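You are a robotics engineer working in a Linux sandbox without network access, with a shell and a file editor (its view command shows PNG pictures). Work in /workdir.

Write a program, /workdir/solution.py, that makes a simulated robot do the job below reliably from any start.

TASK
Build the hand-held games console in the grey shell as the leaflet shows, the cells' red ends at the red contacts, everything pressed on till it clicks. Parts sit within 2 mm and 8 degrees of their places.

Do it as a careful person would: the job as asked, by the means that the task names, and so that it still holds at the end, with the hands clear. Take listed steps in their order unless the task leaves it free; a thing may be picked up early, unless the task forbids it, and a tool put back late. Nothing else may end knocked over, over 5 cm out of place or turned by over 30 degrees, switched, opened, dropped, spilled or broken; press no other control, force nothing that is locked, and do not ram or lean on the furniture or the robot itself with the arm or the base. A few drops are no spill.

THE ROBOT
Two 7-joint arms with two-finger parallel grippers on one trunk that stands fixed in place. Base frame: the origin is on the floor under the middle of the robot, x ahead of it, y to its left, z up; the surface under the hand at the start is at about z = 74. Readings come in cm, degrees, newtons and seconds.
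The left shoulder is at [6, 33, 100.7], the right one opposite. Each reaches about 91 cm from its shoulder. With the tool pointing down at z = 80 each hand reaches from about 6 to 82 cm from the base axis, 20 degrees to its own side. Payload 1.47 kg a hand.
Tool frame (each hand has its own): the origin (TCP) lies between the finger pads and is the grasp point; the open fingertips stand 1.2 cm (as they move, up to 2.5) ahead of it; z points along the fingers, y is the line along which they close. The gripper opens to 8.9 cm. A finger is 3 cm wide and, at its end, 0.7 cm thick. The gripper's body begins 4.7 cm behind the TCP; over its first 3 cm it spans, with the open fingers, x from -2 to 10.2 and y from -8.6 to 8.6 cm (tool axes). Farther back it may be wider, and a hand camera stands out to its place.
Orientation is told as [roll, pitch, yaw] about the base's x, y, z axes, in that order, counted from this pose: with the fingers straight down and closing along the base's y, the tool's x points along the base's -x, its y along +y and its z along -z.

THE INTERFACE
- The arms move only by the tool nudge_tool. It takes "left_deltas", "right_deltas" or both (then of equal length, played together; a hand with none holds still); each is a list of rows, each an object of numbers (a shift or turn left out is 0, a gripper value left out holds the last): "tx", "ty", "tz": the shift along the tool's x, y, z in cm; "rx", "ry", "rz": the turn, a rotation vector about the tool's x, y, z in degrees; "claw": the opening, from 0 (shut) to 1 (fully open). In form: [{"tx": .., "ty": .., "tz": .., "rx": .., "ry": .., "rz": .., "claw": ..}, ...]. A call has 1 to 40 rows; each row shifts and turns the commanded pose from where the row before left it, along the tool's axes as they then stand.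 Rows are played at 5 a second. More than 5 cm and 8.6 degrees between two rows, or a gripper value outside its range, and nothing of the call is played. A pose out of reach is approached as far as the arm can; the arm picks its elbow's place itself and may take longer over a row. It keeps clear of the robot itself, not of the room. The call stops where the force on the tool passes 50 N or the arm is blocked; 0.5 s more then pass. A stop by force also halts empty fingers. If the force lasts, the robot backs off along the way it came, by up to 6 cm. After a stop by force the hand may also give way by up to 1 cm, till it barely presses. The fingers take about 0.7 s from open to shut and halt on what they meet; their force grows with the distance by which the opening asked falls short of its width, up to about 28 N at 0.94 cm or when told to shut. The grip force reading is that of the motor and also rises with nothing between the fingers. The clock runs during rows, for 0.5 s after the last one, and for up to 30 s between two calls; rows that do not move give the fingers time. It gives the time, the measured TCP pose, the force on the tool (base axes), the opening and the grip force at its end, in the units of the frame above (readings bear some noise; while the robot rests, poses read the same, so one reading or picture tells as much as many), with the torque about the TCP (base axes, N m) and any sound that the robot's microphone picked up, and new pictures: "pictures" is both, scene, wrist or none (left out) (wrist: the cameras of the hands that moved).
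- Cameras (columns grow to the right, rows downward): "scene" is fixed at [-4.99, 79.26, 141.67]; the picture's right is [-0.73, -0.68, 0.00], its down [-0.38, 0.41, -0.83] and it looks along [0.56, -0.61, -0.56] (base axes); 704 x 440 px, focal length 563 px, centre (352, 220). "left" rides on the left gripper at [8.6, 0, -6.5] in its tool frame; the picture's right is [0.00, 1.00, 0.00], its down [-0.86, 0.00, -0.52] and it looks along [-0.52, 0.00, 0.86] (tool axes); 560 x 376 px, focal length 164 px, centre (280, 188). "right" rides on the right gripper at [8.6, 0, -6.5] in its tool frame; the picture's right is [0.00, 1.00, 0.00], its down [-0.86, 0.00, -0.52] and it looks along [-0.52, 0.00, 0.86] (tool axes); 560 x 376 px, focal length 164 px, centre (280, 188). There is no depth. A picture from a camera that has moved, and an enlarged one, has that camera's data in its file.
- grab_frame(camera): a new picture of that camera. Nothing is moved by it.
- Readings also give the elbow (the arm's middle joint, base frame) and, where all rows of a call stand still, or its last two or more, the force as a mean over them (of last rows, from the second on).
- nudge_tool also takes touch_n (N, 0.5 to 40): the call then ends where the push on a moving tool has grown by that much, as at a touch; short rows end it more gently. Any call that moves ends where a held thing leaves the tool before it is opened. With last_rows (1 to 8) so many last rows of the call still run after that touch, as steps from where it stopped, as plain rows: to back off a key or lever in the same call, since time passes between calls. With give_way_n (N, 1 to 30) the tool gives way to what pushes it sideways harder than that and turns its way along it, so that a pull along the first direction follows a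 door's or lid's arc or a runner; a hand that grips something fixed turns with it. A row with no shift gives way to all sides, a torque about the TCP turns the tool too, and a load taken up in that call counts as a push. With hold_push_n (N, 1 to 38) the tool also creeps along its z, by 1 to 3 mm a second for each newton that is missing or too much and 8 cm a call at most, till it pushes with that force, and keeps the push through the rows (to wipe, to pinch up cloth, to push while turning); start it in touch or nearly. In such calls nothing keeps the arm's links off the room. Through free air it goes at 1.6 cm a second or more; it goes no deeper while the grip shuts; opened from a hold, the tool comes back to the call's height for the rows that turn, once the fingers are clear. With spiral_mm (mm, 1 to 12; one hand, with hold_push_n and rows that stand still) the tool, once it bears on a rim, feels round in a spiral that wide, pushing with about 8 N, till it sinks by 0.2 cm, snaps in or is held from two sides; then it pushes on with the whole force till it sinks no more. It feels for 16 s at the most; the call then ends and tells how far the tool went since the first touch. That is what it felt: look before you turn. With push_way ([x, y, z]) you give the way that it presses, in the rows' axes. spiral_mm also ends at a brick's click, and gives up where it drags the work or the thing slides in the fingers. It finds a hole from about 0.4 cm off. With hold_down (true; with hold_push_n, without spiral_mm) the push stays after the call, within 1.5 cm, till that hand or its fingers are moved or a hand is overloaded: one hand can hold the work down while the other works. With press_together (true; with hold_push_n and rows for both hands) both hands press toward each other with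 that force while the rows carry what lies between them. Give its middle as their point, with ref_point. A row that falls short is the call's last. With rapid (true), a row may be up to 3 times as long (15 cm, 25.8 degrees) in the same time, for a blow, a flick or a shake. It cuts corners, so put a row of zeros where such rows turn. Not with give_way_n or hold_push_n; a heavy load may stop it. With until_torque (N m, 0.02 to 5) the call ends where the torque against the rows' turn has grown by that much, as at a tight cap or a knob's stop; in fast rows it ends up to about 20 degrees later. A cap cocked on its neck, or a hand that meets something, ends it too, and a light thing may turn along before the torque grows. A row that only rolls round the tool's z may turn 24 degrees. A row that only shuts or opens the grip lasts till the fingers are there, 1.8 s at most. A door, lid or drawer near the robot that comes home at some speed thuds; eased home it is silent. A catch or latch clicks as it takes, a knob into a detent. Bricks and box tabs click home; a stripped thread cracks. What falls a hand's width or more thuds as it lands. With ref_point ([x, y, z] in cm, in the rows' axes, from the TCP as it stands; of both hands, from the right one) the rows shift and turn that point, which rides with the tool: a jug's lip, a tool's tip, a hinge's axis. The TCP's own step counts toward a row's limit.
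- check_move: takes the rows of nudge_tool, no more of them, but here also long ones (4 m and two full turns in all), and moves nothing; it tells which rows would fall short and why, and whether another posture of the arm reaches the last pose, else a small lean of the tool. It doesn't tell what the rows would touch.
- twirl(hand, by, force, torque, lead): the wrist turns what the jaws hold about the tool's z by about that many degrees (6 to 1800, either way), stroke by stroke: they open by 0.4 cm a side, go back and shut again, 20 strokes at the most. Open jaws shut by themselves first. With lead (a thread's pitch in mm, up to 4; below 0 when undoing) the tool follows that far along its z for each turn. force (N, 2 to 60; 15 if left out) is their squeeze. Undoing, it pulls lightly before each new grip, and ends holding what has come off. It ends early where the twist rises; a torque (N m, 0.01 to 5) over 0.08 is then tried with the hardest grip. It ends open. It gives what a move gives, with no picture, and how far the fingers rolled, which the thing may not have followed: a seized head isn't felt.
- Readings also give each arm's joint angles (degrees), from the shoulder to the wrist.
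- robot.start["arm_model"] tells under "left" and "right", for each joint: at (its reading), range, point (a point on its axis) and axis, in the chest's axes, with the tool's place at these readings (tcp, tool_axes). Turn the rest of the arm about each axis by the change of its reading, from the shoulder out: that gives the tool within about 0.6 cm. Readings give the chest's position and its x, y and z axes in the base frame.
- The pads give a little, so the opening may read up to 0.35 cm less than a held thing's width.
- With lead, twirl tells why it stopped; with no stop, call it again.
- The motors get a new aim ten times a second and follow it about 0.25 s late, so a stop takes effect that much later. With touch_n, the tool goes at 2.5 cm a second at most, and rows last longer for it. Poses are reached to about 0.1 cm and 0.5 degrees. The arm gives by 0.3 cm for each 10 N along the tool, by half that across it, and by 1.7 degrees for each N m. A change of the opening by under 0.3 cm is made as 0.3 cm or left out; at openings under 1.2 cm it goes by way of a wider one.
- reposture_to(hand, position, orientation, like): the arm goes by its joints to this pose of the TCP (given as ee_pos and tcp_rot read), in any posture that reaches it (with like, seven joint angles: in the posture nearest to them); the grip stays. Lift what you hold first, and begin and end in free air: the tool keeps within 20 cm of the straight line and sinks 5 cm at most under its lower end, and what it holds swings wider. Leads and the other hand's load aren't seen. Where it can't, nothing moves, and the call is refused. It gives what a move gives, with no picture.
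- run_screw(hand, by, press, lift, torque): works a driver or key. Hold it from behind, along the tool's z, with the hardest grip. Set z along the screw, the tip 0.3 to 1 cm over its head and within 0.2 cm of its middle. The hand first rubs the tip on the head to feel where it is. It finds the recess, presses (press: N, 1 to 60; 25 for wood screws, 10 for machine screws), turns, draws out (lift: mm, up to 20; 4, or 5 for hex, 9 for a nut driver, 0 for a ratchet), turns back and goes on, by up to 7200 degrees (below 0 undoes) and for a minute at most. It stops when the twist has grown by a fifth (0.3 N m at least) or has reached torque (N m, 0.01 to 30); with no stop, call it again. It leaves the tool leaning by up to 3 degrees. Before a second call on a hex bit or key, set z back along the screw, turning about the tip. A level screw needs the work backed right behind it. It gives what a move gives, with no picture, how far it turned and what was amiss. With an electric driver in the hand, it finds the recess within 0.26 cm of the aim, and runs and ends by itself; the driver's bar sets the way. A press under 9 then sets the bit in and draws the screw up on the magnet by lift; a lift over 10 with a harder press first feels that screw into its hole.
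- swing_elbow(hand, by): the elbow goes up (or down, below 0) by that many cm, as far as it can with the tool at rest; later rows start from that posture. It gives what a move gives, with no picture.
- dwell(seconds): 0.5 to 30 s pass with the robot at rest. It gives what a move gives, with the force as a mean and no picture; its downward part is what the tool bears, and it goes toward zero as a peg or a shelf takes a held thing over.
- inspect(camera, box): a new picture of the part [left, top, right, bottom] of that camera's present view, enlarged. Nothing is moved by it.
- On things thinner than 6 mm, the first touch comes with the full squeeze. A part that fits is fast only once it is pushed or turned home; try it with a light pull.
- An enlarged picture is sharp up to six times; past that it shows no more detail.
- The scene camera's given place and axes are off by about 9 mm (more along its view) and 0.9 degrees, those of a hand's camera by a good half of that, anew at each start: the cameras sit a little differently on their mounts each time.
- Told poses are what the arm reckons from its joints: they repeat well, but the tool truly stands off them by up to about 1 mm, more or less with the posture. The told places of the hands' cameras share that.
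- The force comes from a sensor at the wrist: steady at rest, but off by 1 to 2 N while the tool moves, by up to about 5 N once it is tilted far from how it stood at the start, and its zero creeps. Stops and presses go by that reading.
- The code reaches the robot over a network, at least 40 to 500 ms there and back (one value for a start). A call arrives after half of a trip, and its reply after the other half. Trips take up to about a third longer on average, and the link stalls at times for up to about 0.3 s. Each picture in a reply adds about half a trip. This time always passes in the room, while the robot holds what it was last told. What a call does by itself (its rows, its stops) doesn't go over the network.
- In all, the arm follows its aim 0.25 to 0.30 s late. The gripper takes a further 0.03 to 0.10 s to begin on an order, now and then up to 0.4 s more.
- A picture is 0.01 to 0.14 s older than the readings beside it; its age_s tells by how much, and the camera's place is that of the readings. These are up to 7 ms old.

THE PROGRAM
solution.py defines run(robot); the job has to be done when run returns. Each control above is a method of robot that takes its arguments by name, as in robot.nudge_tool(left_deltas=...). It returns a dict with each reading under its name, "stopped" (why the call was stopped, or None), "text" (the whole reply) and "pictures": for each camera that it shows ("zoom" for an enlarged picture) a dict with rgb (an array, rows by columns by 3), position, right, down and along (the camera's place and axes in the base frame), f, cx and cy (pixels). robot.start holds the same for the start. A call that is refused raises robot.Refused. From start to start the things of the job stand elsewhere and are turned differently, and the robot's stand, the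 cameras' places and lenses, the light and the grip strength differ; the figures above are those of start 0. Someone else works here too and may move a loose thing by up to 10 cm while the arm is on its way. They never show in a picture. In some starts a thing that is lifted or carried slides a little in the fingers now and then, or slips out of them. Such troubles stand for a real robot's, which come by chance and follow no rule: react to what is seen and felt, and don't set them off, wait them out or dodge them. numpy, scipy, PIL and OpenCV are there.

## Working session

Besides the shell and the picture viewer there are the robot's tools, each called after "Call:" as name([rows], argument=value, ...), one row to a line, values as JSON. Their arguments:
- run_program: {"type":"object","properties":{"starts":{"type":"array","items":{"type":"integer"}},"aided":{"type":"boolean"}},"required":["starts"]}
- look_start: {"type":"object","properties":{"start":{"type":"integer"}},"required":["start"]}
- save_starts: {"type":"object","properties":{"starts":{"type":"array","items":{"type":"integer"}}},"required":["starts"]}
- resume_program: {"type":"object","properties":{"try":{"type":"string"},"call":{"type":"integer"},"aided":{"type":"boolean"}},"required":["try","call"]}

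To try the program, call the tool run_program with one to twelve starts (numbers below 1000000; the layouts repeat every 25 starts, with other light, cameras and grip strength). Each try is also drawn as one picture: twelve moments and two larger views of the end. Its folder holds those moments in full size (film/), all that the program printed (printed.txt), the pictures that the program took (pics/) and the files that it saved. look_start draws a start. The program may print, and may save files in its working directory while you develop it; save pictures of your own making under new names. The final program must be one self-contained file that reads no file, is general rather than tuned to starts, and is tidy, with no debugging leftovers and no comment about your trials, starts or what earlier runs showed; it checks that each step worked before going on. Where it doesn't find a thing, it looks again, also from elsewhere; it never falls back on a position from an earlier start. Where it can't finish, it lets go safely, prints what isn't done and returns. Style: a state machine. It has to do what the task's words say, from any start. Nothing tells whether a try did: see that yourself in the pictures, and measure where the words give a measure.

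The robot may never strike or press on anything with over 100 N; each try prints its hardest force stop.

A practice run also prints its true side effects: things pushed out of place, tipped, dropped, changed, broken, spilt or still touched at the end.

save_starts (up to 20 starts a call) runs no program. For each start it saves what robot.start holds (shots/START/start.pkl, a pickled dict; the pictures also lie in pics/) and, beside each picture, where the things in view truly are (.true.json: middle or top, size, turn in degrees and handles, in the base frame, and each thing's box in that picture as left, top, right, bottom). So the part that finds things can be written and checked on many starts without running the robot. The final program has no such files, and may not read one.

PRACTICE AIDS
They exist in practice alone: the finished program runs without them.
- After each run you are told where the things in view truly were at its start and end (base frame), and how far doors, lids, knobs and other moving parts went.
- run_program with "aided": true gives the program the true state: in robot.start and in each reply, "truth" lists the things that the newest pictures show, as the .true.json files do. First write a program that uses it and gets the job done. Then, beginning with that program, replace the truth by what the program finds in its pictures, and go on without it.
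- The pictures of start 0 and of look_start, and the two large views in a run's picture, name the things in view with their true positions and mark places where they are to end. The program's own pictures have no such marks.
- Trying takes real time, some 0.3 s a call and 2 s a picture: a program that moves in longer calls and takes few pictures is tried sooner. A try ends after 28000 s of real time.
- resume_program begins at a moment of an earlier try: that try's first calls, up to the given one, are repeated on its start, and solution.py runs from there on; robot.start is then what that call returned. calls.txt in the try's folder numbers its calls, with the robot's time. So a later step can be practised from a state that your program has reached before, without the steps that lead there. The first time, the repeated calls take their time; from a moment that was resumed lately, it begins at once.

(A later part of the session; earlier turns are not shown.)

```bash
cd /workdir; cat src/40_fit* src/45_find*
```

```text
# ---------------------------------------------------------------- pictures and edge fitting

class View:
    """A picture with its camera pose (axes: right, down, along)."""

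    def __init__(self, picture, correction=np.eye(4)):
        axes = np.array([picture["right"], picture["down"], picture["along"]]).T
        self.told = frame(picture["position"], Rot.from_matrix(axes).as_matrix())
        self.pose = self.told @ correction
        self.f, self.centre = picture["f"], np.array([picture["cx"], picture["cy"]]) - 0.5
        self.rgb = picture["rgb"]
        self.size = np.array(self.rgb.shape[1::-1])
        r, g, b = np.log(cv2.GaussianBlur(self.rgb.astype("f"), (0, 0), 0.8) + 12).transpose(2, 0, 1)
        self.tones = np.dstack([(r + g + b) / 3, 2.5 * (g - r), 2.5 * (g - b)])
        self.grain = max(float(np.median(norm(self.tones[2::3, 2::3] - self.tones[2::3, :-2:3], axis=2))) / 2, 0.004)
        self.blinds, self.table, self.labels = [], None, None

    def project(self, points):
        v = (points - self.pose[:3, 3]) @ self.pose[:3, :3]
        return v[..., :2] / np.maximum(v[..., 2:], 0.1) * self.f + self.centre, v[..., 2]

    def shows(self, points, blinds=(), margin=3):
        uv, depth = self.project(points)
        ok = (depth > 1) & (uv > margin).all(1) & (uv < self.size - 1 - margin).all(1)
        for body, pose in [*self.blinds, *blinds]:
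            if ok.any():
                back = inv(pose)
                ok[ok] = ~body.hides(carry(back, points[ok]), carry(back, self.pose[:3, 3]))
        return ok


class Edges:
    """How strong an edge the picture has across each visible edge point of a body."""

    def __init__(self, view, body, pose, reach, blinds=()):
        rows = body.edges(carry(inv(pose), view.pose[:3, 3]))
        points = carry(pose, rows[:, :3])
        ok = view.shows(points, [(body, pose), *blinds])
        self.rows, self.points = rows[ok], points[ok]
        self.count = len(self.points)
        if not self.count:
            return
        self.uv, depth = view.project(self.points)
        along = view.project(self.points + 0.01 * self.rows[:, 3:6] @ pose[:3, :3].T)[0] - self.uv
        along /= norm(along, axis=1)[:, None] + 1e-9
        self.normal = along[:, ::-1] * (1, -1)
        slope = np.c_[self.normal * view.f, -(self.normal * (self.uv - view.centre)).sum(1)] / depth[:, None]
        self.slope = slope @ view.pose[:3, :3].T
        self.scale = float(np.median(norm(self.slope, axis=1)))
        self.half = int(np.clip(reach * self.scale, 5, 120))
        line = self.uv[:, None] + np.arange(-self.half - 2, self.half + 3)[:, None] * self.normal[:, None]
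        profile = 0
        for side in (-3, -1.5, 0, 1.5, 3):
            at = (line + side * min(1, self.scale / 25) * along[:, None]).astype("f")
            profile = profile + cv2.remap(view.tones, at, None, cv2.INTER_LINEAR, borderMode=cv2.BORDER_REPLICATE) / 5
        rise = norm(profile[:, 2:] - profile[:, :-2], axis=2) / 2
        a, b, c = rise[:, :-2], rise[:, 1:-1], rise[:, 2:]
        self.strength = (b >= a) * (b > c) * b ** 2 / (b ** 2 + (2.5 * view.grain) ** 2)
        self.strength *= np.sqrt(b / (ndimage.maximum_filter1d(b, 9, axis=1) + 1e-9))
        self.strength[b < 1.3 * view.grain] = 0
        self.offset = np.arange(-self.half, self.half + 1) + (a - c) / np.minimum(2 * (a - 2 * b + c), -1e-9)

    def jacobian(self, pivot):
        """Pixels that each point moves across its edge for a small twist in the pivot's axes."""
        axes = pivot[:3, :3]
        return np.c_[self.slope @ axes, np.cross(self.points - pivot[:3, 3], self.slope) @ axes]

    def match(self, moved, width):
        """Offset and weight of the likeliest edge for each point, once it has moved so far."""
        weight = self.strength * np.exp(-0.5 * ((self.offset - moved[:, None]) / width) ** 2)
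        pick = np.arange(self.count), weight.argmax(1)
        return self.offset[pick], weight[pick]

    def search(self, jacobian, spans):
        """The twist on a grid within the spans that brings most points onto edges."""
        every = max(1, self.count // 260)
        jacobian = jacobian[::every]
        travel = spans * np.sqrt((jacobian ** 2).mean(0))
        pitch = 2.0
        while np.prod(2 * np.round(travel / pitch) + 1) > 16000:
            pitch *= 1.15
        grid = np.array(list(itertools.product(*[np.arange(-n, n + 1) * s / max(n, 1)
                                                 for s, n in zip(spans, np.round(travel / pitch))])), "f")
        k = np.arange(-int(2 * pitch), int(2 * pitch) + 1)
        near = ndimage.grey_dilation(self.strength[::every], structure=-0.5 * (k[None] / pitch) ** 2, mode="constant")
        near = np.pad(near - 0.7 * near.mean(1, keepdims=True), ((0, 0), (1, 1))).astype("f")
        index = (grid @ jacobian.T.astype("f") + self.half + 1.5).astype(np.int32).clip(0, near.shape[1] - 1)
        score = near.ravel()[index + np.arange(len(near), dtype=np.int32) * near.shape[1]].mean(1)
        return grid[score.argmax()].astype(float), pitch


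def settle(terms, stiffness, bias, widths):
    """Robust least squares over (edges, jacobian) terms, held toward bias by the stiffness."""
    step = np.zeros(len(stiffness))
    for width in widths:
        A, b = np.diag(stiffness), stiffness * bias
        for edges, jacobian in terms:
            offset, weight = edges.match(jacobian @ step, width)
            A, b = A + (jacobian.T * weight) @ jacobian, b + jacobian.T @ (weight * offset)
        step = np.linalg.solve(A, b)
    return step


Fit = namedtuple("Fit", "pose score count")


def fit(view, body, pose, pivot, spans, slack, blinds=()):
    """Moves the body onto the picture's edges, in the pivot's axes (cm and degrees).

    It is searched for within the spans; slack tells how far each way of moving is plausible.
    """
    units = np.array([1, 1, 1, *[math.pi / 180] * 3])
    spans, stiffness = np.array(spans) * units, 4 / (np.array(slack) * units + 1e-6) ** 2
    edges = Edges(view, body, pose, 1.3 * norm(spans[:3]) + 4 * norm(spans[3:]), blinds)
    if edges.count < 10:
        return Fit(pose, 0.0, edges.count)
    total, pitch = edges.search(edges.jacobian(pivot), spans)
    for widths in ((pitch, pitch, 2.0, 1.5), (1.5, 1.2, 1.0, 1.0), ()):
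        here = pivot @ twist(total)
        moved = here @ inv(pivot) @ pose
        edges = Edges(view, body, moved, 3 * pitch / edges.scale, blinds)
        if edges.count < 10:
            return Fit(pose, 0.0, edges.count)
        jacobian = edges.jacobian(frame(here[:3, 3], pivot[:3, :3]))
        total = total + settle([(edges, jacobian)], stiffness, -total, widths)
    return Fit(moved, float(edges.match(np.zeros(edges.count), 1.2)[1].mean()), edges.count)


# ---------------------------------------------------------------- finding parts by colour

# name, log(red / green), log(blue / green), log brightness (all against the table), spread of hue and of brightness
SWATCHES = [("table", 0, 0, -0.1, 0.04, 0.7), ("table", 0.015, 0.015, -0.75, 0.04, 0.35),
            ("dark", 0.1, 0.125, -0.6, 0.045, 0.6), ("dark", 0.07, 0.08, -1.7, 0.08, 0.35), ("dark", 0.02, 0.26, -1.4, 0.07, 0.4),
            ("light", 0.135, 0.04, 0.2, 0.04, 0.45), ("light", 0.11, 0.08, 0.7, 0.04, 0.3), ("cream", 0.17, -0.06, 0.2, 0.04, 0.7),
            ("green", -0.2, -0.24, -0.7, 0.11, 0.7), ("green", -0.65, -0.45, -1, 0.18, 0.7),
            ("teal", -0.7, -0.02, -0.3, 0.17, 1), ("teal", -0.3, 0, -0.3, 0.08, 1),
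            ("blue", -0.15, 0.65, -0.6, 0.2, 0.7), ("blue", 0, 0.38, -0.3, 0.1, 0.5),
            ("purple", 0.65, 0.95, -0.6, 0.22, 1), ("purple", 0.38, 0.5, -0.4, 0.12, 1),
            ("red", 1.15, 0.02, -0.5, 0.22, 1), ("red", 0.58, 0.05, -0.5, 0.12, 1),
            ("yellow", 0.31, -1.15, -0.2, 0.2, 1), ("yellow", 0.26, -0.55, -0.1, 0.11, 1),
            ("orange", 0.8, -1.05, -0.5, 0.2, 1), ("orange", 0.6, -0.5, -0.4, 0.13, 1)]
COLOURS = sorted({swatch[0] for swatch in SWATCHES}) + ["unseen"]
TABLE, UNSEEN = COLOURS.index("table"), COLOURS.index("unseen")


def hues(view):
    r, g, b = np.log(cv2.GaussianBlur(view.rgb.astype("f"), (0, 0), 1.0) + 6).transpose(2, 0, 1)
    return np.dstack([r - g, b - g, (r + g + b) / 3])


def table_hue(view):
    """The commonest colour of a picture that shows mostly table."""
    pixels = hues(view)[::3, ::3].reshape(-1, 3)
    for width in (0.1, 0.04):
        pixels = pixels[norm(pixels[:, :2] - np.median(pixels[:, :2], 0), axis=1) < width]
    return np.median(pixels, 0)


def colour_labels(view):
    h = hues(view) - view.table.astype("f")
    plain = h[..., 2][norm(h[..., :2], axis=2) < 0.04]
    if plain.size > 5000:
        h[..., 2] -= np.median(plain)
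    cost = [((h[..., 0] - u) ** 2 + (h[..., 1] - v) ** 2) / spread ** 2 + ((h[..., 2] - light) / span) ** 2 + 1.5 * math.log(spread)
            for _, u, v, light, spread, span in SWATCHES]
    return np.array([COLOURS.index(swatch[0]) for swatch in SWATCHES], "u1")[np.argmin(cost, 0)]


class Grid:
    """Square cells on a level plane; arrays over it are indexed by y, then x."""

    def __init__(self, low, high, pitch, z):
        self.low, self.pitch, self.z = np.array(low, float), pitch, z
        self.shape = tuple(np.ceil((np.array(high) - low) / pitch).astype(int)[::-1] + 1)

    def place(self, iy, ix):
        return np.stack([self.low[0] + self.pitch * ix, self.low[1] + self.pitch * iy, self.z + 0.0 * ix], -1)

    def cell(self, points):
        index = np.round((points[..., :2] - self.low) / self.pitch).astype(int)
        return index[..., 1].clip(0, self.shape[0] - 1), index[..., 0].clip(0, self.shape[1] - 1)

    def colours(self, view):
        if view.labels is None:
            view.labels = colour_labels(view)
        points = self.place(*np.indices(self.shape)).reshape(-1, 3)
        ok = view.shows(points, margin=0)
        u, v = view.project(points[ok])[0].round().astype(int).T
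        labels = np.full(len(points), UNSEEN, "u1")
        labels[ok] = view.labels[v, u]
        return labels.reshape(self.shape)

    def draw(self, kind, pose, eye):
        """The part's patches of paint, numbered from 1, as this eye sees them against the plane."""
        canvas = np.zeros(self.shape, "u1")
        for k, (_, patches) in enumerate(kind.paint, 1):
            for patch in patches:
                p = carry(pose, patch) - eye
                flat = eye[:2] + p[:, :2] * (self.z - eye[2]) / p[:, 2:]
                cv2.fillConvexPoly(canvas, cv2.convexHull(((flat - self.low) / self.pitch * 16).astype(np.int32)), k, shift=4)
        return canvas


def among(labels, colours):
    return np.isin(labels, [COLOURS.index(c) for c in colours]).astype("f")


def grown(mask, cells):
    return cv2.dilate(mask.astype("u1"), cv2.getStructuringElement(cv2.MORPH_ELLIPSE, (2 * cells + 1,) * 2)) > 0


def blobs(view, grid, labels, kind, stance):
    """Places that hold about as much of the part's main colour as the part would."""
    reach = norm(carry(kind.stances[stance], kind.hull)[:, :2], axis=1).max()
    sigma = 0.6 * reach / grid.pitch
    probe = Grid((-3 * reach,) * 2, (3 * reach,) * 2, grid.pitch, 0)
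    expected = cv2.GaussianBlur((probe.draw(kind, kind.stances[stance], np.array([0, 0, 25.0])) == 1).astype("f"), (0, 0), sigma).max()
    share = cv2.GaussianBlur(among(labels, kind.paint[0][0]), (0, 0), sigma, borderType=cv2.BORDER_CONSTANT) / expected
    peaks = (share == ndimage.maximum_filter(share, int(2 * sigma) + 1)) & (share > 0.3) & (share < min(2, 0.97 / expected))
    return [grid.place(*at) for at in np.argwhere(peaks)]


def match(view, kind, poses, window):
    """For each of these poses of the part, how well its colours can fit within the window, and the shift that it takes."""
    eye, hull = view.pose[:3, 3], np.array([carry(pose, kind.hull) for pose in poses]).reshape(-1, 3)
    level = (hull[:, 2].min() + hull[:, 2].max()) / 2
    flat = eye[:2] + (hull[:, :2] - eye[:2]) * (level - eye[2]) / (hull[:, 2:] - eye[2])
    pitch = max(0.07, kind.radius / 36)
    low, high, n = flat.min(0) - 6 * pitch, flat.max(0) + 6 * pitch, int(window / pitch)
    stamp = Grid(low, high, pitch, level)
    labels = Grid(low - n * pitch, high + (n + 1e-6) * pitch, pitch, level).colours(view)
    masks = [among(labels, colours) + np.float32(0.55) * (labels == UNSEEN) for colours, _ in kind.paint]
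    masks.insert(0, (1 + among(labels, ["table"]) - among(labels, kind.paint[0][0][:1])) / 2)
    found = []
    for pose in poses:
        canvas = stamp.draw(kind, pose, eye)
        regions = [grown(canvas, 5) & ~grown(canvas, 1)] + [canvas == k for k in range(1, len(masks))]
        weights = np.sqrt([region.sum() for region in regions])
        score = sum(w * np.log(cv2.matchTemplate(mask, region.astype("f"), cv2.TM_CCORR).clip(0, None) / w ** 2 + 0.03)
                    for mask, region, w in zip(masks, regions, weights) if w) / weights.sum()
        iy, ix = np.unravel_index(score.argmax(), score.shape)
        found.append((math.exp(score.max()), shift((ix - n) * pitch, (iy - n) * pitch)))
    return found


def placings(view, kind, stance, spot, window):
    """The one or two places and turns near the spot at which the part's colours fit best."""
    turns = np.arange(0, (kind.turn if stance == "upright" else 360) or 1, 6 if kind.radius > 8 else 10)
    bases = [frame(spot) @ spin("z", turn) for turn in turns]
    scores, moves = zip(*match(view, kind, [base @ kind.stances[stance] for base in bases], window))
    order = np.argsort(scores)[::-1]
    rivals = [k for k in order if abs(wrap(turns[k] - turns[order[0]])) > 60 and scores[k] > 0.93 * scores[order[0]]]
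    return [moves[k] @ bases[k] for k in [order[0]] + rivals[:1] if scores[k] > 0.55]


Sighting = namedtuple("Sighting", "score kind stance base edge")


def trace(view, kind, stance, base):
    """Fits the part's edges as it rests about on this base, and rates the outcome by edges and colours."""
    rest, turn = kind.stances[stance], 6 if kind.turn or stance != "upright" else 0
    span = 0.9 if kind is KINDS["cell"] else 0.3
    found = fit(view, kind.body, base @ rest, base, (span, 0.3, 0, 0, 0, turn), (1, 1, 0, 0, 0, 2 * turn))
    score = match(view, kind, [found.pose], 0.15)[0][0] * found.score ** 0.25
    return Sighting(score, kind, stance, found.pose @ inv(rest), found.score)


def sightings(view, kinds, table, low=(15, -60), high=(105, 66)):
    """Everything in the picture that looks like one of these kinds."""
    grid = Grid(low, high, 0.25, table + 1)
    labels = grid.colours(view)
    rows, columns = np.nonzero(labels != UNSEEN)
    if not len(rows):
        return []
    grid = Grid(grid.place(rows.min(), columns.min())[:2], high, grid.pitch, grid.z)
    labels, seen = labels[rows.min():rows.max() + 1, columns.min():columns.max() + 1], []
    eye = view.pose[:3, 3]
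    for kind in kinds:
        for stance, rest in kind.stances.items():
            middle = table + carry(rest, kind.hull)[:, 2].max() / 2
            for seed in blobs(view, grid, labels, kind, stance):
                spot = np.r_[eye[:2] + (seed[:2] - eye[:2]) * (middle - eye[2]) / (seed[2] - eye[2]), table]
                seen += [trace(view, kind, stance, base) for base in placings(view, kind, stance, spot, 0.7 + 0.35 * kind.radius)]
    return sorted(seen, key=lambda s: -s.score)
```

```bash
cd /workdir; cat src/50_arm* src/60_bench*
```

```text
# ---------------------------------------------------------------- arms

DOWN = spin("y", 180)
MOUNT = frame((8.6, 0, -6.5), Rot.from_matrix([[0, -0.856, -0.517], [1, 0, 0], [0, -0.517, 0.856]]).as_matrix())
SIDEWAYS = spin("x", 90)
FULL_GAP, WRIST = 8.89, 26.9


def tip_reach(gap):
    """How far the fingertips stand ahead of the TCP at this opening."""
    return math.sqrt(5.5 ** 2 - (gap / 2 - 0.9) ** 2) - 3.05


def finger_pair(gap, layers, **options):
    """Both fingers in SIDEWAYS axes, from layers of (half width, set-back, length, corner, inner, outer, edges)."""
    prisms = []
    for half, back, length, corner, inner, outer, edges in layers:
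        plan = 0, tip_reach(gap) - back - length / 2, half, length / 2, corner
        prisms += [Prism(*plan, gap / 2 + inner, gap / 2 + outer, edges),
                   Prism(*plan, -gap / 2 - outer, -gap / 2 - inner, edges.translate(str.maketrans("tb", "bt")))]
    return Body(prisms, **options)


def finger_outline(gap):
    return finger_pair(gap, [(1.465, 0.11, 6, 0.35, 0.01, 0.21, "bs"), (1.594, 0, 6, 0.4, 0.21, 0.704, "tbs"),
                             (0.807, 0.78, 6, 0.65, 0.704, 1.393, "ts")],
                       step=0.15, keep=lambda rows: rows[:, 1] > tip_reach(gap) - 3.6)


def gripper_blind(gap):
    return finger_pair(gap, [(1.7, 0, 6, 0.4, -0.06, 0.85, ""), (1, 0.7, 6, 0.5, 0, 1.55, ""), (2, 4.1, 6, 0, -0.3, 2.8, ""),
                             (2, 5.2, 6, 0, -2.5, 4.8, ""), (2.5, tip_reach(gap) + 4.2, 9, 0, -gap / 2, 9, "")])


class Chain:
    """Kinematics of one arm, kept with the elbow straight above the line from shoulder to wrist."""

    def __init__(self, model, chest):
        self.zero = np.radians(model["at"])
        self.points = np.array(model["point"]) + chest
        self.axes = np.array(model["axis"]) / norm(model["axis"], axis=1)[:, None]
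        self.cross = [np.cross(np.eye(3), a) for a in self.axes]
        self.home = frame(np.array(model["tcp"]) + chest, Rot.from_matrix(np.array(model["tool_axes"]).T).as_matrix())
        self.shoulder, self.sense = self.points[0], np.sign(self.axes[0, 2])

    def forward(self, joints):
        R, t, points, axes = np.eye(3), np.zeros(3), [], []
        for p, a, K, d in zip(self.points, self.axes, self.cross, np.radians(joints) - self.zero):
            points.append(R @ p + t)
            axes.append(R @ a)
            S = np.eye(3) + math.sin(d) * K + (1 - math.cos(d)) * K @ K
            R, t = R @ S, t + R @ (p - S @ p)
        return frame(t, R) @ self.home, np.array(points), np.array(axes)

    def bearing(self, point):
        return heading(point - self.shoulder)

    def split(self, pose):
        """A tool's lean (rotation vector) and its roll, 0 to 360 degrees from the camera facing the shoulder."""
        z = pose[:3, 2]
        axis = np.array([z[1], -z[0], 0])
        lean = axis / (norm(axis) + 1e-9) * math.acos(np.clip(-z[2], -1, 1))
        x = Rot.from_rotvec(-lean).apply(pose[:3, 0])
        return lean, (heading(-x) - self.bearing(pose[:3, 3])) % 360

    def join(self, point, lean, roll):
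        return frame(point, Rot.from_rotvec(lean).as_matrix()) @ spin("z", roll + self.bearing(point)) @ DOWN

    def within_reach(self, pose):
        """The pose, drawn toward the shoulder as far as the arm's length asks."""
        out = pose[:3, 3] - WRIST * pose[:3, 2] - self.shoulder
        excess = norm(out[:2]) - math.sqrt(71.5 ** 2 - out[2] ** 2)
        return shift(*-max(excess, 0) * out[:2] / norm(out[:2])) @ pose

    def solve(self, pose):
        roll = self.split(pose)[1]
        joints = np.array([self.sense * self.bearing(pose[:3, 3]), 25, 0, 100, 0, 55, self.sense * (180 - roll)])
        free = [0, 1, 3, 4, 5, 6]
        for _ in range(20):
            T, points, axes = self.forward(joints)
            error = np.r_[pose[:3, 3] - T[:3, 3], 20 * Rot.from_matrix(pose[:3, :3] @ T[:3, :3].T).as_rotvec()]
            if np.abs(error).max() < 0.05:
                return joints
            J = np.c_[np.cross(axes, T[:3, 3] - points), 20 * axes].T[:, free]
            step = np.degrees(np.linalg.solve(J.T @ J + 0.5 * np.eye(6), J.T @ error))
            joints[free] += step * min(1, 25 / np.abs(step).max())
        return None


class Hand:
    """One arm with its gripper and camera."""

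    def __init__(self, robot, side):
        self.robot, self.side = robot, side
        self.chain = Chain(robot.start["arm_model"][side], np.array(robot.start["chest position"]))
        self.read(robot.start)
        self.told_offset = robot.start["pictures"][side]["position"] - (self.pose @ MOUNT)[:3, 3]
        self.correction, self.table = np.eye(4), None

    def read(self, reply):
        turn = Rot.from_euler("xyz", reply[self.side + "_tcp_rot"], degrees=True).as_matrix()
        self.pose = frame(reply[self.side + "_ee_pos"], turn) @ DOWN
        self.gap, self.joints = reply[self.side + "_finger_gap"], np.array(reply[self.side + "_joint angles"])
        self.force = np.array(reply[self.side + "_wrist_force"])
        self.reply = reply
        return reply

    def play(self, rows, **options):
        for k in range(0, len(rows), 40):
            if self.read(self.robot.nudge_tool(**{self.side + "_deltas": rows[k:k + 40]}, **options))["stopped"]:
                break
        return self.reply

    def rows(self, poses):
        rows, last = [], self.pose
        for pose in poses:
            step = inv(last) @ pose
            values = np.r_[step[:3, 3], Rot.from_matrix(step[:3, :3]).as_rotvec(degrees=True)]
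            rows.append(dict(zip(("tx", "ty", "tz", "rx", "ry", "rz"), map(float, values))))
            last = pose
        return rows

    def line(self, start, goal, stride, turn):
        """Poses along a straight way, rolling the way round that the wrist allows."""
        (lean0, roll0), (lean1, roll1) = self.chain.split(start), self.chain.split(goal)
        if angle_between(start, self.pose) < 3:
            wrist = 180 - self.chain.sense * self.joints[6]
            roll0 = wrist + wrap(roll0 - wrist)
        if angle_between(start, goal) < 12:
            roll1 = roll0 + wrap(roll1 - roll0)
        p0, p1 = start[:3, 3], goal[:3, 3]
        swing = abs(roll1 - roll0 + self.chain.bearing(p1) - self.chain.bearing(p0))
        tilt = math.degrees(norm(lean1 - lean0))
        n = math.ceil(max(norm(p1 - p0) / stride, tilt / 7, math.hypot(swing, tilt) / turn, 0.01))
        return [self.chain.join(p0 + t * (p1 - p0), lean0 + t * (lean1 - lean0), roll0 + t * (roll1 - roll0))
                for t in np.arange(1, n + 1) / n]

    def move(self, goal, stride=1.5, gap=None, **options):
        rows = self.rows(self.line(self.pose, goal, stride, 7.0))
        if gap is not None:
            rows[0]["claw"] = min(1.0, gap / FULL_GAP)
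        return self.play(rows, **options)

    def course(self, stops, gently):
        """Poses for a quick way through these stops, with a pause at each."""
        poses = [self.pose]
        for stop in stops:
            if norm(stop[:3, 3] - poses[-1][:3, 3]) > 0.05 or angle_between(stop, poses[-1]) > 0.3:
                poses += self.line(poses[-1], stop, *((3.0, 15.0) if gently else (4.8, 21.0)))
                poses.append(poses[-1])
        return poses[1:]

    def travel(self, course, gap=None):
        rows = self.rows(course) or [{}]
        if gap is not None:
            rows[min(2, len(rows) - 1)]["claw"] = min(1.0, gap / FULL_GAP)
        return self.play(rows, rapid=True)

    def at(self, pose):
        return norm(pose[:3, 3] - self.pose[:3, 3]) < 0.6 and angle_between(pose, self.pose) < 3

    def grip(self, gap):
        return self.play([{"claw": min(1.0, gap / FULL_GAP)}])

    def repose(self, goal):
        turn = Rot.from_matrix((goal @ DOWN)[:3, :3]).as_euler("xyz", degrees=True)
        return self.read(self.robot.reposture_to(hand=self.side, position=goal[:3, 3].tolist(), orientation=turn.tolist(),
                                                 like=self.chain.solve(goal).tolist()))

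    def snap(self, box):
        picture = self.robot.inspect(camera=self.side, box=[float(v) for v in box])["pictures"]["zoom"]
        view = View(dict(picture, position=picture["position"] - self.told_offset), self.correction)
        self.pose = view.told @ inv(MOUNT)
        view.blinds, view.table = [(gripper_blind(self.gap), self.pose @ SIDEWAYS)], self.table
        self.robot.log.append(("view", self.side, (view.pose, self.pose, self.gap, self.table)))  # DEV
        return view

    def look(self, points, margin=0.0):
        """A picture enlarged to hold these points."""
        v = carry(inv(self.pose @ MOUNT @ self.correction), points)
        depth = np.maximum(v[:, 2:], 1)
        uv, pad = 164 * v[:, :2] / depth + (280, 188), 164 * margin / depth
        low, high = (uv - pad).min(0).clip(0, (560, 376)), (uv + pad).max(0).clip(0, (560, 376))
        half = np.array([280, 188]) * max(((high - low) / (560, 376)).max(), 1 / 6)
        middle = ((low + high) / 2).clip(half, (560, 376) - half)
        return self.snap([*middle - half, *middle + half])

    def calibrate(self):
        """Finds how the camera sits on its mount from the outline of the open fingers."""
        view = self.snap((125, 140, 435, 348))
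        view.blinds, pose = [], self.pose @ SIDEWAYS
        found = fit(view, finger_outline(self.gap), pose, view.pose, (1.8, 1.8, 1.8, 0, 0, 0), (2, 2, 2, 0.35, 0.35, 0.35))
        if found.score > 0.5:
            self.correction = inv(view.told) @ pose @ inv(found.pose) @ view.pose
        return found.score > 0.5


# ---------------------------------------------------------------- what stands where

class Thing:
    """One part. It rests in a stance on a base (its place and turn); once it is built in, fixed is that base in the shell's axes."""

    def __init__(self, name):
        self.name, self.kind = name, KINDS[name]
        self.mounting = "lying" if name == "cell" else "upright"
        self.stance, self.base, self.fixed = self.mounting, None, None

    @property
    def rest(self):
        return self.kind.stances[self.stance]

    def blocks(self, base=None):
        """Upright blocks that hold it: middle, x axis, half sizes, corner radius and top."""
        base, prisms = self.base if base is None else base, self.kind.body.prisms
        if self.stance != "upright":
            high = carry(self.rest, self.kind.hull).max(0)
            prisms = [Prism(0, 0, high[0], high[1], 0, 0, high[2])]
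        p = np.array([prism[:7] for prism in prisms])
        tops = carry(base, p[:, [0, 1, 6]])
        return np.c_[tops[:, :2], np.tile(base[:2, 0] / norm(base[:2, 0]), (len(p), 1)), p[:, 2:5], tops[:, 2]]

    def footprint(self):
        """Points all over its underside, in the axes of its base."""
        high = carry(self.rest, self.kind.hull).max(0)
        x, y = np.meshgrid(*[np.linspace(-h, h, int(2 * h) + 2) for h in high[:2]])
        return np.c_[x.ravel(), y.ravel(), np.zeros(x.size)]


def distances(points, blocks):
    """How far each point is from the nearest of the blocks."""
    if not len(blocks):
        return np.full(len(points), 99.0)
    dx, dy = points[:, :1] - blocks[:, 0], points[:, 1:2] - blocks[:, 1]
    u = np.abs(dx * blocks[:, 2] + dy * blocks[:, 3]) - blocks[:, 4] + blocks[:, 6]
    v = np.abs(dy * blocks[:, 2] - dx * blocks[:, 3]) - blocks[:, 5] + blocks[:, 6]
    beside = np.hypot(u.clip(0), v.clip(0)) + np.maximum(u, v).clip(None, 0) - blocks[:, 6]
    return np.maximum(beside, 2 * (points[:, 2:] - blocks[:, 7])).min(1)


class Bench:
    """The table, its parts, and a relief of all else that stands on or round it."""

    def __init__(self, level):
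        self.level = level
        self.things = [Thing(name) for name in ["shell"] + [step.kind for step in STEPS] + ["rest"]]
        self.shell = self.things[0]
        self.grid = Grid((15, -62), (110, 80), 0.25, level)
        self.relief, self.inland = np.zeros(self.grid.shape), np.zeros(self.grid.shape)

    def named(self, name):
        return next(thing for thing in self.things if thing.name == name)

    def loose(self):
        return [thing for thing in self.things if thing.fixed is None and thing is not self.shell]

    def place_shell(self, base):
        self.shell.base = base
        for thing in self.things:
            if thing.fixed is not None:
                thing.base = base @ thing.fixed

    def assembly(self):
        """The shell with all that is built into it, as one kind of part."""
        prisms, colours = list(self.shell.kind.body.prisms), ["dark"]
        for thing in self.things:
            if thing.fixed is not None:
                colours += [colour for names, _ in thing.kind.paint for colour in names if colour != "table"]
                if thing.stance == "upright":
                    x, y, z = thing.fixed[:3, 3]
                    prisms += [p._replace(x=p.x + x, y=p.y + y, z0=p.z0 + z, z1=p.z1 + z) for p in thing.kind.body.prisms]
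        return Kind(prisms, {" ".join(colours): prisms}, step=0.2)

    def bed(self, base):
        """How far above the table a cell lies at this place."""
        rest = self.named("rest")
        return rest.kind.height if rest.base is not None and distances(base[None, :3, 3] - (0, 0, 1), rest.blocks())[0] < 0 else 0.0

    def blocks(self, *skip):
        return np.vstack([np.zeros((0, 8))] + [t.blocks() for t in self.things if t.base is not None and t not in skip])

    def assign(self, seen, things):
        """Gives each of the things its best sighting that no other thing stands on, large ones first."""
        for thing in things:
            thing.base = None
        for thing in sorted(things, key=lambda t: (t.name == "rest", -t.kind.radius)):
            mates = [t for t in self.things if {t.name, thing.name} == {"cell", "rest"}]
            blocks = self.blocks(*mates)
            for sighting in seen:
                spot = np.r_[sighting.base[:2, 3], self.level][None]
                if sighting.kind is thing.kind and sighting.score > 0.62 and distances(spot, blocks)[0] > 0.3:
                    thing.stance, thing.base = sighting.stance, sighting.base
                    break

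    def chart(self, views):
        """Whatever is neither table nor part counts as rising from its near edge, as the leaflet does."""
        table, other = np.zeros((2, *self.grid.shape), bool)
        for view in views:
            labels, parts = self.grid.colours(view), np.zeros(self.grid.shape, bool)
            for thing in self.things:
                if thing.base is not None:
                    parts |= self.grid.draw(thing.kind, thing.base @ thing.rest, view.pose[:3, 3]) > 0
            table |= ndimage.binary_opening(labels == TABLE, iterations=3)
            other |= (labels != TABLE) & (labels != UNSEEN) & ~grown(parts, 4)
        for thing in self.things:
            if thing.base is not None:
                table |= grown(self.grid.draw(thing.kind, thing.base @ thing.rest, thing.base[:3, 3] + (0, 0, 99)), 2)
        free = ~ndimage.binary_opening(~table, iterations=3)
        self.inland = ndimage.distance_transform_edt(np.pad(free, 1))[1:-1, 1:-1] * self.grid.pitch
        x = self.grid.place(*np.indices(self.grid.shape))[..., 0]
        solid = ~free & ((free.cumsum(1) > 20) | ~free.any(1, keepdims=True))
        start = np.where(solid, x, 999).min(1)
        start = ndimage.grey_erosion(start, structure=-0.3 * self.grid.pitch * np.abs(np.arange(-24, 25)))
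        self.relief = ndimage.maximum_filter(np.where(solid, np.clip(1.8 * (x - start[:, None]), 3, 28), 0), 7)

    def clears(self, points):
        """Whether the points are above the table and all that is not a part."""
        return (points[:, 2] > self.level + self.relief[self.grid.cell(points)]).all()
```

```bash
cd /workdir; cat src/65_plan* src/70_job*
```

```text
# ---------------------------------------------------------------- choosing grips and places

# hold is the tool's pose in the axes of the part's base; goal is where that base is to go.
Plan = namedtuple("Plan", "cost hand grip hold gap goal")


def fingertips(gap):
    a = np.radians([0, 30, 60, 90])
    x, back = np.r_[0, 0.4, 0.8, 1.2 + 0.4 * np.sin(a), 1.6], np.r_[0, 0, 0, 0.4 - 0.4 * np.cos(a), 1.5]
    side = [(u, gap / 2 + v, tip_reach(gap) - w) for u, w in zip(x, back) for v in (0, 0.36, 0.72)]
    side += [(u, gap / 2 + 1.4, tip_reach(gap) - w) for u, w in ((0, 0.85), (0.4, 0.9), (0.8, 1.3), (0.8, 2.8))]
    return np.vstack([np.array(side) * (u, v, 1) for u, v in CORNERS])


def gripper_points(gap):
    """Points on the outside of the fingers, their links, the camera and the gripper's body."""
    tip = tip_reach(gap)
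    links = [(2 * u, v * (gap / 2 + out), tip - back) for u, v in CORNERS for out, back in ((1.5, 3.5), (2.4, 4.6), (4.2, 7))]
    camera = [(x, y, z) for x, z in ((4, -4.7), (7, -4.7), (10.3, -4.7), (10.3, -9)) for y in (-4, 0, 4)]
    body = [(r * math.cos(a), r * math.sin(a), z) for r, z in ((4.5, -7.7), (5.5, -13), (5.5, -19)) for a in np.arange(8) * math.pi / 4]
    return np.vstack([fingertips(gap), links, camera, body])


def holding(grip, turn, pitch=0, roll=0, along=0):
    """The tool's pose for this grip, in the axes of the part's base."""
    pose = spin("z", turn) @ shift(along) @ spin("y", pitch) @ spin("x", roll) @ DOWN @ shift(z=-tip_reach(grip.width))
    lowest = min(carry(pose, fingertips(gap))[:, 2].min() for gap in (grip.width, grip.width + 1))
    return shift(grip.x, grip.y, (grip.floor if pitch or roll else grip.tip) - lowest) @ pose


class Planner:
    def __init__(self, bench, hands):
        self.bench, self.hands = bench, hands

    def strain(self, hand, pose, bend=42):
        """How awkward a pose is for the arm; infinite where it is out of reach, out of the arm's lane or near a wall."""
        y = pose[1, 3] if hand.side == "left" else 10 - pose[1, 3]
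        if y < -10 or norm(pose[:3, 3] - WRIST * pose[:3, 2] - hand.chain.shoulder) > 73:
            return math.inf
        joints = hand.chain.solve(pose)
        if joints is None or joints[3] < bend or abs(joints[4]) > 80 or joints[5] < 12 or abs(joints[6]) > 160:
            return math.inf
        points = hand.chain.forward(joints)[1]
        if points[3, 1] < -36 or not self.bench.clears(points[4] + 7 * np.vstack([np.eye(3), -np.eye(3)])):
            return math.inf
        return (max(0, abs(joints[6]) - 130) / 30 + max(0, 65 - joints[3]) / 25 + max(0, 25 - joints[5]) / 15
                + max(0, abs(joints[4]) - 40) / 40 + max(0, 10 - y) / 40)

    def cost(self, hand, pose, gap, blocks, room=0.25, bend=42):
        """What speaks against bringing the tool straight down to this pose."""
        points = carry(pose, gripper_points(gap))
        free = distances(points, blocks).min()
        if free < room or not self.bench.clears(points):
            return math.inf
        return self.strain(hand, pose, bend) + self.strain(hand, shift(z=5) @ pose, bend - 8) / 4 + 0.3 / (free + 0.1)

    def pick(self, thing, base, hand, grip, hold):
        """The cheapest way of taking the part with this hold, among openings of the fingers."""
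        blocks = self.bench.blocks(thing, *[t for t in self.bench.things if t.name == "rest" and thing.name == "cell"])
        for extra, gap in ((0, grip.width + 1.5), (1, grip.width + 0.8)):
            cost = self.cost(hand, base @ hold, gap, blocks)
            if cost < math.inf:
                return Plan(cost + extra, hand, grip, hold, gap, None)
        return Plan(math.inf, hand, grip, hold, None, None)

    def seatings(self, thing, seat):
        """For each hand and turn of the grip, the cheapest of the part's like turns on its seat."""
        grip, blocks, costs, table = GRIPS[thing.name], self.bench.blocks(thing, self.bench.shell), {}, {}
        for hand, turn in itertools.product(self.hands, grip.turns):
            options = []
            for like in range(0, 360, 360 if thing.name == "cell" else thing.kind.turn or 15):
                key = hand, (turn + like) % 360
                if key not in costs:
                    costs[key] = self.cost(hand, seat @ holding(grip, key[1]), grip.width + 0.6, blocks, 0.0, 50)
                options.append((costs[key], like))
            cost, like = min(options)
            if cost < math.inf:
                table[hand, turn] = cost, seat @ spin("z", like)
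        return table

    def direct(self, thing, base, seatings):
        """The best plan that takes the part from this base straight to its seat, if there is one."""
        grip, plans = GRIPS[thing.name], []
        for (hand, turn), (cost, goal) in seatings.items():
            plan = self.pick(thing, base, hand, grip, holding(grip, turn))
            swing = abs(hand.chain.split(base @ plan.hold)[1] - hand.chain.split(goal @ plan.hold)[1])
            plans.append(plan._replace(cost=plan.cost + cost + swing / 400, goal=goal))
        return min((p for p in plans if p.cost < math.inf), key=lambda p: p.cost, default=None)

    def picks(self, thing):
        """Ways of taking the part only to set it down again, the more upright ones first."""
        grips = [GRIPS[thing.name]] if thing.stance == thing.mounting else LYING_BUTTON
        leans = sorted(itertools.product((0, 10, -10, 20, -20, 28, -28, 35, -35), (0, 6, -6, 12, -12)), key=lambda l: abs(l[0]) + 3 * abs(l[1]))
        plans, limit = [], math.inf
        for pitch, roll in leans:
            effort = (abs(pitch) + 3 * abs(roll)) / 15
            if effort > limit:
                break
            for hand, grip in itertools.product(self.hands, grips):
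                for turn, along in itertools.product(grip.turns, {0, grip.slide, -grip.slide} if pitch or roll else {0}):
                    plan = self.pick(thing, thing.base, hand, grip, holding(grip, turn, pitch, roll, along))
                    if plan.cost < math.inf:
                        plans.append(plan._replace(cost=plan.cost + effort + abs(along) / 4))
                        limit = min(limit, plans[-1].cost)
        return sorted(plans, key=lambda p: p.cost)

    def spots(self, thing, near):
        """Free places on the table for the part, the handiest first."""
        x, y = np.meshgrid(np.arange(28, 70, 2.0), np.arange(-26, 50, 2.0))
        points = np.c_[x.ravel(), y.ravel(), np.full(x.size, self.bench.level)]
        room = np.minimum(distances(points, self.bench.blocks(thing)), self.bench.inland[self.bench.grid.cell(points)] - 3) - thing.kind.radius
        cost = norm(points[:, :2] - near, axis=1) / 8 + np.maximum(0, 4 - room) + np.maximum(0, 40 - points[:, 0]) / 4
        return [frame(points[k]) for k in np.argsort(cost) if room[k] > 1]

    def staging(self, thing, seatings):
        """A plan that brings the part to a place from which it can go on, if there is one."""
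        blocks = self.bench.blocks(thing)
        for plan in self.picks(thing)[:6]:
            shared = not any(hand is plan.hand for hand, _ in seatings)
            near = np.array([52, 5 if shared else 28 if plan.hand.side == "left" else -16])
            for spot in self.spots(thing, near)[:12]:
                options = []
                for turn in range(0, 360, 30):
                    goal = spot @ spin("z", turn)
                    options.append((self.cost(plan.hand, goal @ plan.hold, plan.gap, blocks, 0.8), turn, goal))
                for cost, _, goal in sorted(options)[:5]:
                    if cost < math.inf and (self.direct(thing, goal, seatings) if thing.stance == thing.mounting else self.righting(thing, goal)):
                        return plan._replace(goal=goal)
        return None

    def righting(self, thing, base):
        """A plan that lifts a lying button by its flange and tips it onto its foot, if there is one."""
        grip, blocks = LYING_BUTTON[0], self.bench.blocks(thing)
        hold = holding(grip._replace(x=0.1, floor=0.12), 180, -14)
        for plan in sorted((self.pick(thing, base, hand, grip, hold) for hand in self.hands), key=lambda p: p.cost):
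            if plan.cost == math.inf:
                break
            tipped = spin("y", -74)
            lowest = min(carry(tipped @ hold, fingertips(grip.width))[:, 2].min(), carry(tipped @ thing.rest, thing.kind.hull)[:, 2].min())
            for spot in self.spots(thing, np.array([48, 20 if plan.hand.side == "left" else -12]))[:25]:
                goals = [spot @ spin("z", turn) @ shift(z=0.02 - lowest) @ tipped for turn in range(0, 360, 20)]
                costs = [self.cost(plan.hand, goal @ hold, plan.gap, blocks, 1.0) for goal in goals]
                if min(costs) < 2:
                    return plan._replace(goal=goals[np.argmin(costs)])
        return None

    def shell_plan(self):
        """A plan that sets the shell down where both hands can work on all of it."""
        bench, shell = self.bench, self.bench.shell
        cells = bench.grid.place(*np.indices(bench.grid.shape))[::2, ::2]
        room = np.array([distances(row, bench.blocks(shell)) for row in cells]).repeat(2, 0).repeat(2, 1)
        room = np.minimum(room[:bench.grid.shape[0], :bench.grid.shape[1]], bench.inland)
        x, y = np.meshgrid(np.arange(28, 66, 1.0), np.arange(-6, 17, 1.0))
        spots, options = np.c_[x.ravel(), y.ravel(), np.full(x.size, bench.level)], []
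        for turn in range(0, 360, 10):
            points = spots[:, None] + carry(spin("z", turn), shell.footprint())
            free = room[bench.grid.cell(points)].min(1)
            cost = 6 / free.clip(0.01, 5) + np.abs(spots[:, 0] - 44) / 15 + np.abs(spots[:, 1] - 4) / 12
            for hand, end in itertools.product(self.hands, (-9, 0, 9)):
                seat = spots + carry(spin("z", turn), [end, 0, 0])
                away = seat - hand.chain.shoulder
                roll = (turn - np.degrees(np.arctan2(away[:, 1], away[:, 0]))) % 90
                cost += 0.2 * (np.minimum(roll, 90 - roll) < 22) + 2 * (norm(away[:, :2], axis=1) > 68) + (np.abs(seat[:, 1] - 5) > 13)
            options += [(cost[k], frame(spots[k]) @ spin("z", turn)) for k in np.argsort(cost)[:8] if free[k] > 1]
        picks, blocks = self.picks(shell)[:4], bench.blocks(shell)
        plans = [plan._replace(goal=goal, cost=cost + plan.cost / 2 + self.cost(plan.hand, goal @ plan.hold, plan.gap, blocks) / 2
                               + angle_between(goal, shell.base) / 600)
                 for cost, goal in sorted(options, key=lambda o: o[0])[:30] for plan in picks]
        return min((p for p in plans if p.cost < math.inf), key=lambda p: p.cost, default=None)


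# ---------------------------------------------------------------- the job

TABLE_LEVEL, CRUISE, HOVER = 74.0, 10.0, 4.0
PARKS = {"left": (42, 48), "right": (44, -32)}
LANES = {"left": (8, 38), "right": (-20,)}
STATIONS = ((42, 0), (53, 10), (66, 26))


def station(x, y, lean=0):
    return shift(x, y, TABLE_LEVEL + 23 - lean / 10) @ spin("y", -lean) @ spin("z", 180) @ DOWN


def raised(pose, height):
    return shift(z=height) @ pose


class Mishap(Exception):
    """A move didn't end as it should."""


class Job:
    """The state machine. Each state is a method that returns the next state."""

    def __init__(self, robot):
        self.hands = [Hand(robot, "right"), Hand(robot, "left")]
        self.bench = Bench(TABLE_LEVEL)
        self.planner = Planner(self.bench, self.hands)
        self.steps, self.shell_set = list(STEPS), False
        self.thing = self.plan = self.held = None
        self.seating = False
        self.note = robot.note  # DEV

    # ------------------------------------------------------------ moving

    def go(self, hand, goal, gap=None):
        """Takes the hand to a pose by way of the cruising height, round the leaflet if need be."""
        up, over = [hand.chain.within_reach(raised(T, max(0, TABLE_LEVEL + CRUISE - T[2, 3]))) for T in (hand.pose, goal)]
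        inward = [hand.chain.join(np.r_[min(T[0, 3], 55), T[1:3, 3]], np.zeros(3), hand.chain.split(T)[1]) for T in (up, over)]
        points = gripper_points(max(hand.gap, gap or 0))
        for stops in ([up, over, goal], [up, inward[0], over, goal], [up, inward[1], over, goal], [up, *inward, over, goal]):
            course = hand.course(stops, self.held is not None and hand is self.plan.hand)
            if all(self.bench.clears(carry(pose, points)) for pose in course):
                break
        if hand.travel(course, gap)["stopped"]:
            raise Mishap(hand.reply["stopped"])
        if not hand.at(goal):
            self.note("NOT AT GOAL", goal[:3, 3], hand.pose[:3, 3])  # DEV

    def park(self, hand):
        goal = station(*PARKS[hand.side])
        if norm(hand.pose[:3, 3] - goal[:3, 3]) > 2:
            self.go(hand, hand.chain.join(goal[:3, 3], np.zeros(3), np.clip(hand.chain.split(hand.pose)[1], 60, 300)))

    def use(self, hand):
        for other in self.hands:
            if other is not hand:
                self.park(other)
        return hand

    # ------------------------------------------------------------ seeing

    def relocate(self, hand, thing):
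        """Finds a loose part again in a close picture; tells whether it is there."""
        kind = thing.kind
        view = hand.look(carry(thing.base @ thing.rest, kind.hull), 1.6)
        bases = [thing.base] + placings(view, kind, thing.stance, thing.base[:3, 3], 1.5)
        if thing.name == "cell":
            bases = [shift(z=TABLE_LEVEL + self.bench.bed(base) - base[2, 3]) @ base for base in bases]
        options = [trace(view, kind, thing.stance, base) for base in bases]
        found = max(options, key=lambda s: s.score * s.edge)
        self.note("relocate", thing.name, [(round(s.score, 2), round(s.edge, 2)) for s in options], show(inv(thing.base) @ found.base))  # DEV
        if found.score < 0.55 or found.edge < 0.4:
            return False
        turn, period = heading((inv(thing.base) @ found.base)[:3, 0]), kind.turn if thing.stance == "upright" else 360
        thing.base = found.base @ spin("z", -period * round(turn / period) if period else -turn)
        return True

    def sight(self, hand, span):
        """Measures the held part and the assembly in one picture."""
        thing, step, bench = self.thing, self.steps[0], self.bench
        seat = self.seat()
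        hull = carry(thing.rest, thing.kind.hull)
        view = hand.look(np.vstack([carry(hand.pose @ self.held, hull), carry(seat, hull), carry(seat, np.c_[4 * CORNERS, np.zeros(4)])]), 1.0)
        pivot = hand.pose @ shift(z=tip_reach(hand.gap) - 0.6)
        square = thing.kind.turn or thing.stance != "upright"
        pose = hand.pose @ self.held @ thing.rest
        found = fit(view, thing.kind.body, pose, pivot, (0.3, 0.15, 0, 0, 2, 2 if square else 0), (0.3, 0.1, 0.01, 0, 0.5, 1.5 if square else 0))
        self.note("held", thing.name, round(found.score, 2), found.count, show(inv(pivot) @ found.pose @ inv(pose) @ pivot))  # DEV
        self.held = inv(hand.pose) @ found.pose @ inv(thing.rest)
        blinds = [(thing.kind.body, found.pose)]
        found = fit(view, bench.assembly().body, bench.shell.base, seat, (span, span, 0, 0, 0, 5 * span), (1, 1, 0.01, 0, 0, 5), blinds)
        self.note("shell", round(found.score, 2), found.count, show(inv(seat) @ found.pose @ inv(bench.shell.base) @ seat), "z %.2f" % found.pose[2, 3])  # DEV
        bench.place_shell(found.pose)
        if step.parent != "shell":
            parent, seat = bench.named(step.parent), self.seat()
            found = fit(view, parent.kind.body, parent.base, seat, (0.1, 0.1, 0.1, 0, 0, 1), (0.1, 0.1, 0.1, 0, 0, 1), blinds)
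            self.note("parent", round(found.score, 2), found.count, show(inv(seat) @ found.pose @ inv(parent.base) @ seat))  # DEV

    def seat(self):
        step = self.steps[0]
        return self.bench.named(step.parent).base @ step.seat

    def seated_tool(self):
        """The tool's pose once the held part is on its seat."""
        return self.seat() @ self.like @ inv(self.held)

    # ------------------------------------------------------------ states

    def survey(self):
        views = []
        for hand in self.hands:
            order = STATIONS
            for y in LANES[hand.side]:
                for x, lean in order:
                    self.go(hand, station(x, y, lean), FULL_GAP)
                    if hand.table is None:
                        hand.calibrate()
                        hand.table = table_hue(hand.snap((116, 0, 444, 220)))
                    views.append(hand.snap((95, 0, 465, 248)))
                order = order[::-1]
            if hand.side == "right":
                self.park(hand)
        seen = sorted((s for view in views for s in sightings(view, KINDS.values(), TABLE_LEVEL)), key=lambda s: -s.score)
        self.bench.assign(seen, self.bench.things)
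        self.bench.chart(views)
        for t in self.bench.things: self.note(t.name, t.stance, None if t.base is None else show(t.base))  # DEV
        return self.choose

    def choose(self):
        bench, planner = self.bench, self.planner
        self.seating = False
        if not self.shell_set:
            self.thing, self.plan = bench.shell, planner.shell_plan()
            return self.approach
        if not self.steps:
            return self.finish
        options = []
        for thing in bench.loose():
            if thing.name == self.steps[0].kind and thing.base is not None:
                seatings = planner.seatings(thing, self.seat())
                plan = planner.direct(thing, thing.base, seatings) if thing.stance == thing.mounting else None
                options.append((plan.cost if plan else math.inf, thing, plan, seatings))
        _, self.thing, self.plan, seatings = min(options, key=lambda o: o[0])
        self.seating = self.plan is not None
        if self.seating:
            self.like = inv(self.seat()) @ self.plan.goal
        elif self.thing.stance != self.thing.mounting:
            self.plan = planner.righting(self.thing, self.thing.base)
        self.plan = self.plan or planner.staging(self.thing, seatings)
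        self.note("=====", self.steps[0].title, "seat" if self.seating else "stage", self.plan.hand.side, round(self.plan.cost, 1))  # DEV
        return self.approach

    def approach(self):
        thing, hand = self.thing, self.use(self.plan.hand)
        before = thing.base
        self.go(hand, hand.chain.within_reach(raised(before @ self.plan.hold, HOVER)), self.plan.gap)
        if not self.relocate(hand, thing):
            return self.search
        if norm(thing.base[:3, 3] - before[:3, 3]) > 0.8 or angle_between(thing.base, before) > 8:
            return self.choose
        return self.grasp

    def search(self):
        thing, hand = self.thing, self.plan.hand
        self.held = None
        x, y = hand.pose[:2, 3]
        self.go(hand, hand.chain.within_reach(hand.chain.join(np.array([x, y, TABLE_LEVEL + 18]), np.zeros(3), hand.chain.split(hand.pose)[1])), FULL_GAP)
        seen = sightings(hand.snap((60, 0, 500, 295)), [thing.kind], TABLE_LEVEL)
        self.note("search", [(round(s.score, 2), s.stance, s.base[:2, 3]) for s in seen])  # DEV
        self.bench.assign(seen, [thing])
        return self.choose

    def grasp(self):
        thing, plan, hand = self.thing, self.plan, self.plan.hand
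        goal = thing.base @ plan.hold
        hand.move(raised(goal, 2.6), 0.5)
        if hand.move(goal, 0.45, touch_n=6)["stopped"]:
            hand.move(raised(hand.pose, 3))
            return self.approach
        hand.grip(0)
        if abs(hand.gap - plan.grip.width) > 0.45:
            hand.grip(plan.gap)
            hand.move(raised(hand.pose, 3))
            return self.approach
        self.note("grasp off", show(inv(goal) @ hand.pose))  # DEV
        self.held = inv(hand.pose) @ thing.base
        self.held[1, 3] = inv(plan.hold)[1, 3]
        hand.move(raised(hand.pose, 1.5), 0.75)
        return self.insert if self.seating else self.set_down

    def set_down(self):
        thing, plan, hand = self.thing, self.plan, self.plan.hand
        goal = plan.goal @ inv(self.held)
        self.go(hand, raised(goal, 2))
        hand.move(raised(goal, 0.5), 0.5)
        hand.move(raised(goal, -0.3), 0.2, touch_n=3)
        self.note("set down at", (hand.pose @ self.held)[2, 3] - plan.goal[2, 3])  # DEV
        hand.grip(plan.gap)
        base = hand.pose @ self.held
        if base[2, 2] < 0.7:
            thing.stance, base = "upright", frame((base @ thing.rest)[:3, 3])
        base = shift(*base[:2, 3], TABLE_LEVEL) @ spin("z", heading(base[:3, 0]))
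        self.held = None
        hand.move(raised(hand.pose, 3), 0.75)
        if thing is self.bench.shell:
            self.bench.place_shell(base)
            self.shell_set = True
        thing.base = base
        return self.choose

    def insert(self):
        thing, hand, step = self.thing, self.plan.hand, self.steps[0]
        self.go(hand, raised(self.seated_tool(), step.entry + 2.5))
        self.sight(hand, 0.5)
        hand.move(raised(self.seated_tool(), step.entry + 1.0), 0.4)
        self.sight(hand, 0.15)
        goal = self.seated_tool()

        def report(what):
            self.note(what, show(inv(self.seat() @ self.like) @ hand.pose @ self.held))
        hand.move(raised(goal, step.entry + 0.15), 0.3)
        report("entry")
        if thing.name == "cell":
            hand.move(raised(goal, 1.25), 0.25, touch_n=3)
            report("low")
            hand.grip(2.25)
            hand.move(raised(hand.pose, 2.5), 0.7)
            hand.look(carry(self.seat() @ thing.rest, thing.kind.hull), 2.0)
            hand.grip(0)
            goal = self.seat() @ holding(GRIPS["cell"]._replace(width=0, tip=1.84), 0)
            goal = min([goal, goal @ spin("z", 180)], key=lambda T: angle_between(T, hand.pose))
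            self.held = inv(goal) @ self.seat()
        hand.move(raised(goal, -0.4), 0.25, touch_n=3)
        report("touch")
        for force in (6, 12, 20, 30):
            hand.play([{}] * 5, hold_push_n=force)
            report("push %d" % force)
            if "heard" in hand.reply["text"]:
                break
        else:
            hand.play([{}] * 3, hold_push_n=25, spiral_mm=2)
            report("spiral")
        if thing.name != "cell":
            hand.grip(hand.gap + 0.6)
        hand.move(raised(hand.pose, 3.5), 0.7)
        thing.fixed = inv(self.bench.shell.base) @ self.seat()
        self.bench.place_shell(self.bench.shell.base)
        view = hand.look(carry(thing.base @ thing.rest, thing.kind.hull), 2.0)
        found = fit(view, thing.kind.body, thing.base @ thing.rest, thing.base, (0.3, 0.3, 0.5, 0, 0, 2), (0.5, 0.5, 1, 0, 0, 3))
        self.note("after", round(found.score, 2), found.count, show(inv(thing.base) @ found.pose @ inv(thing.rest)))  # DEV
        self.steps.pop(0)
        self.held = None
        return self.choose

    def finish(self):
        for hand in self.hands:
            self.park(hand)
```

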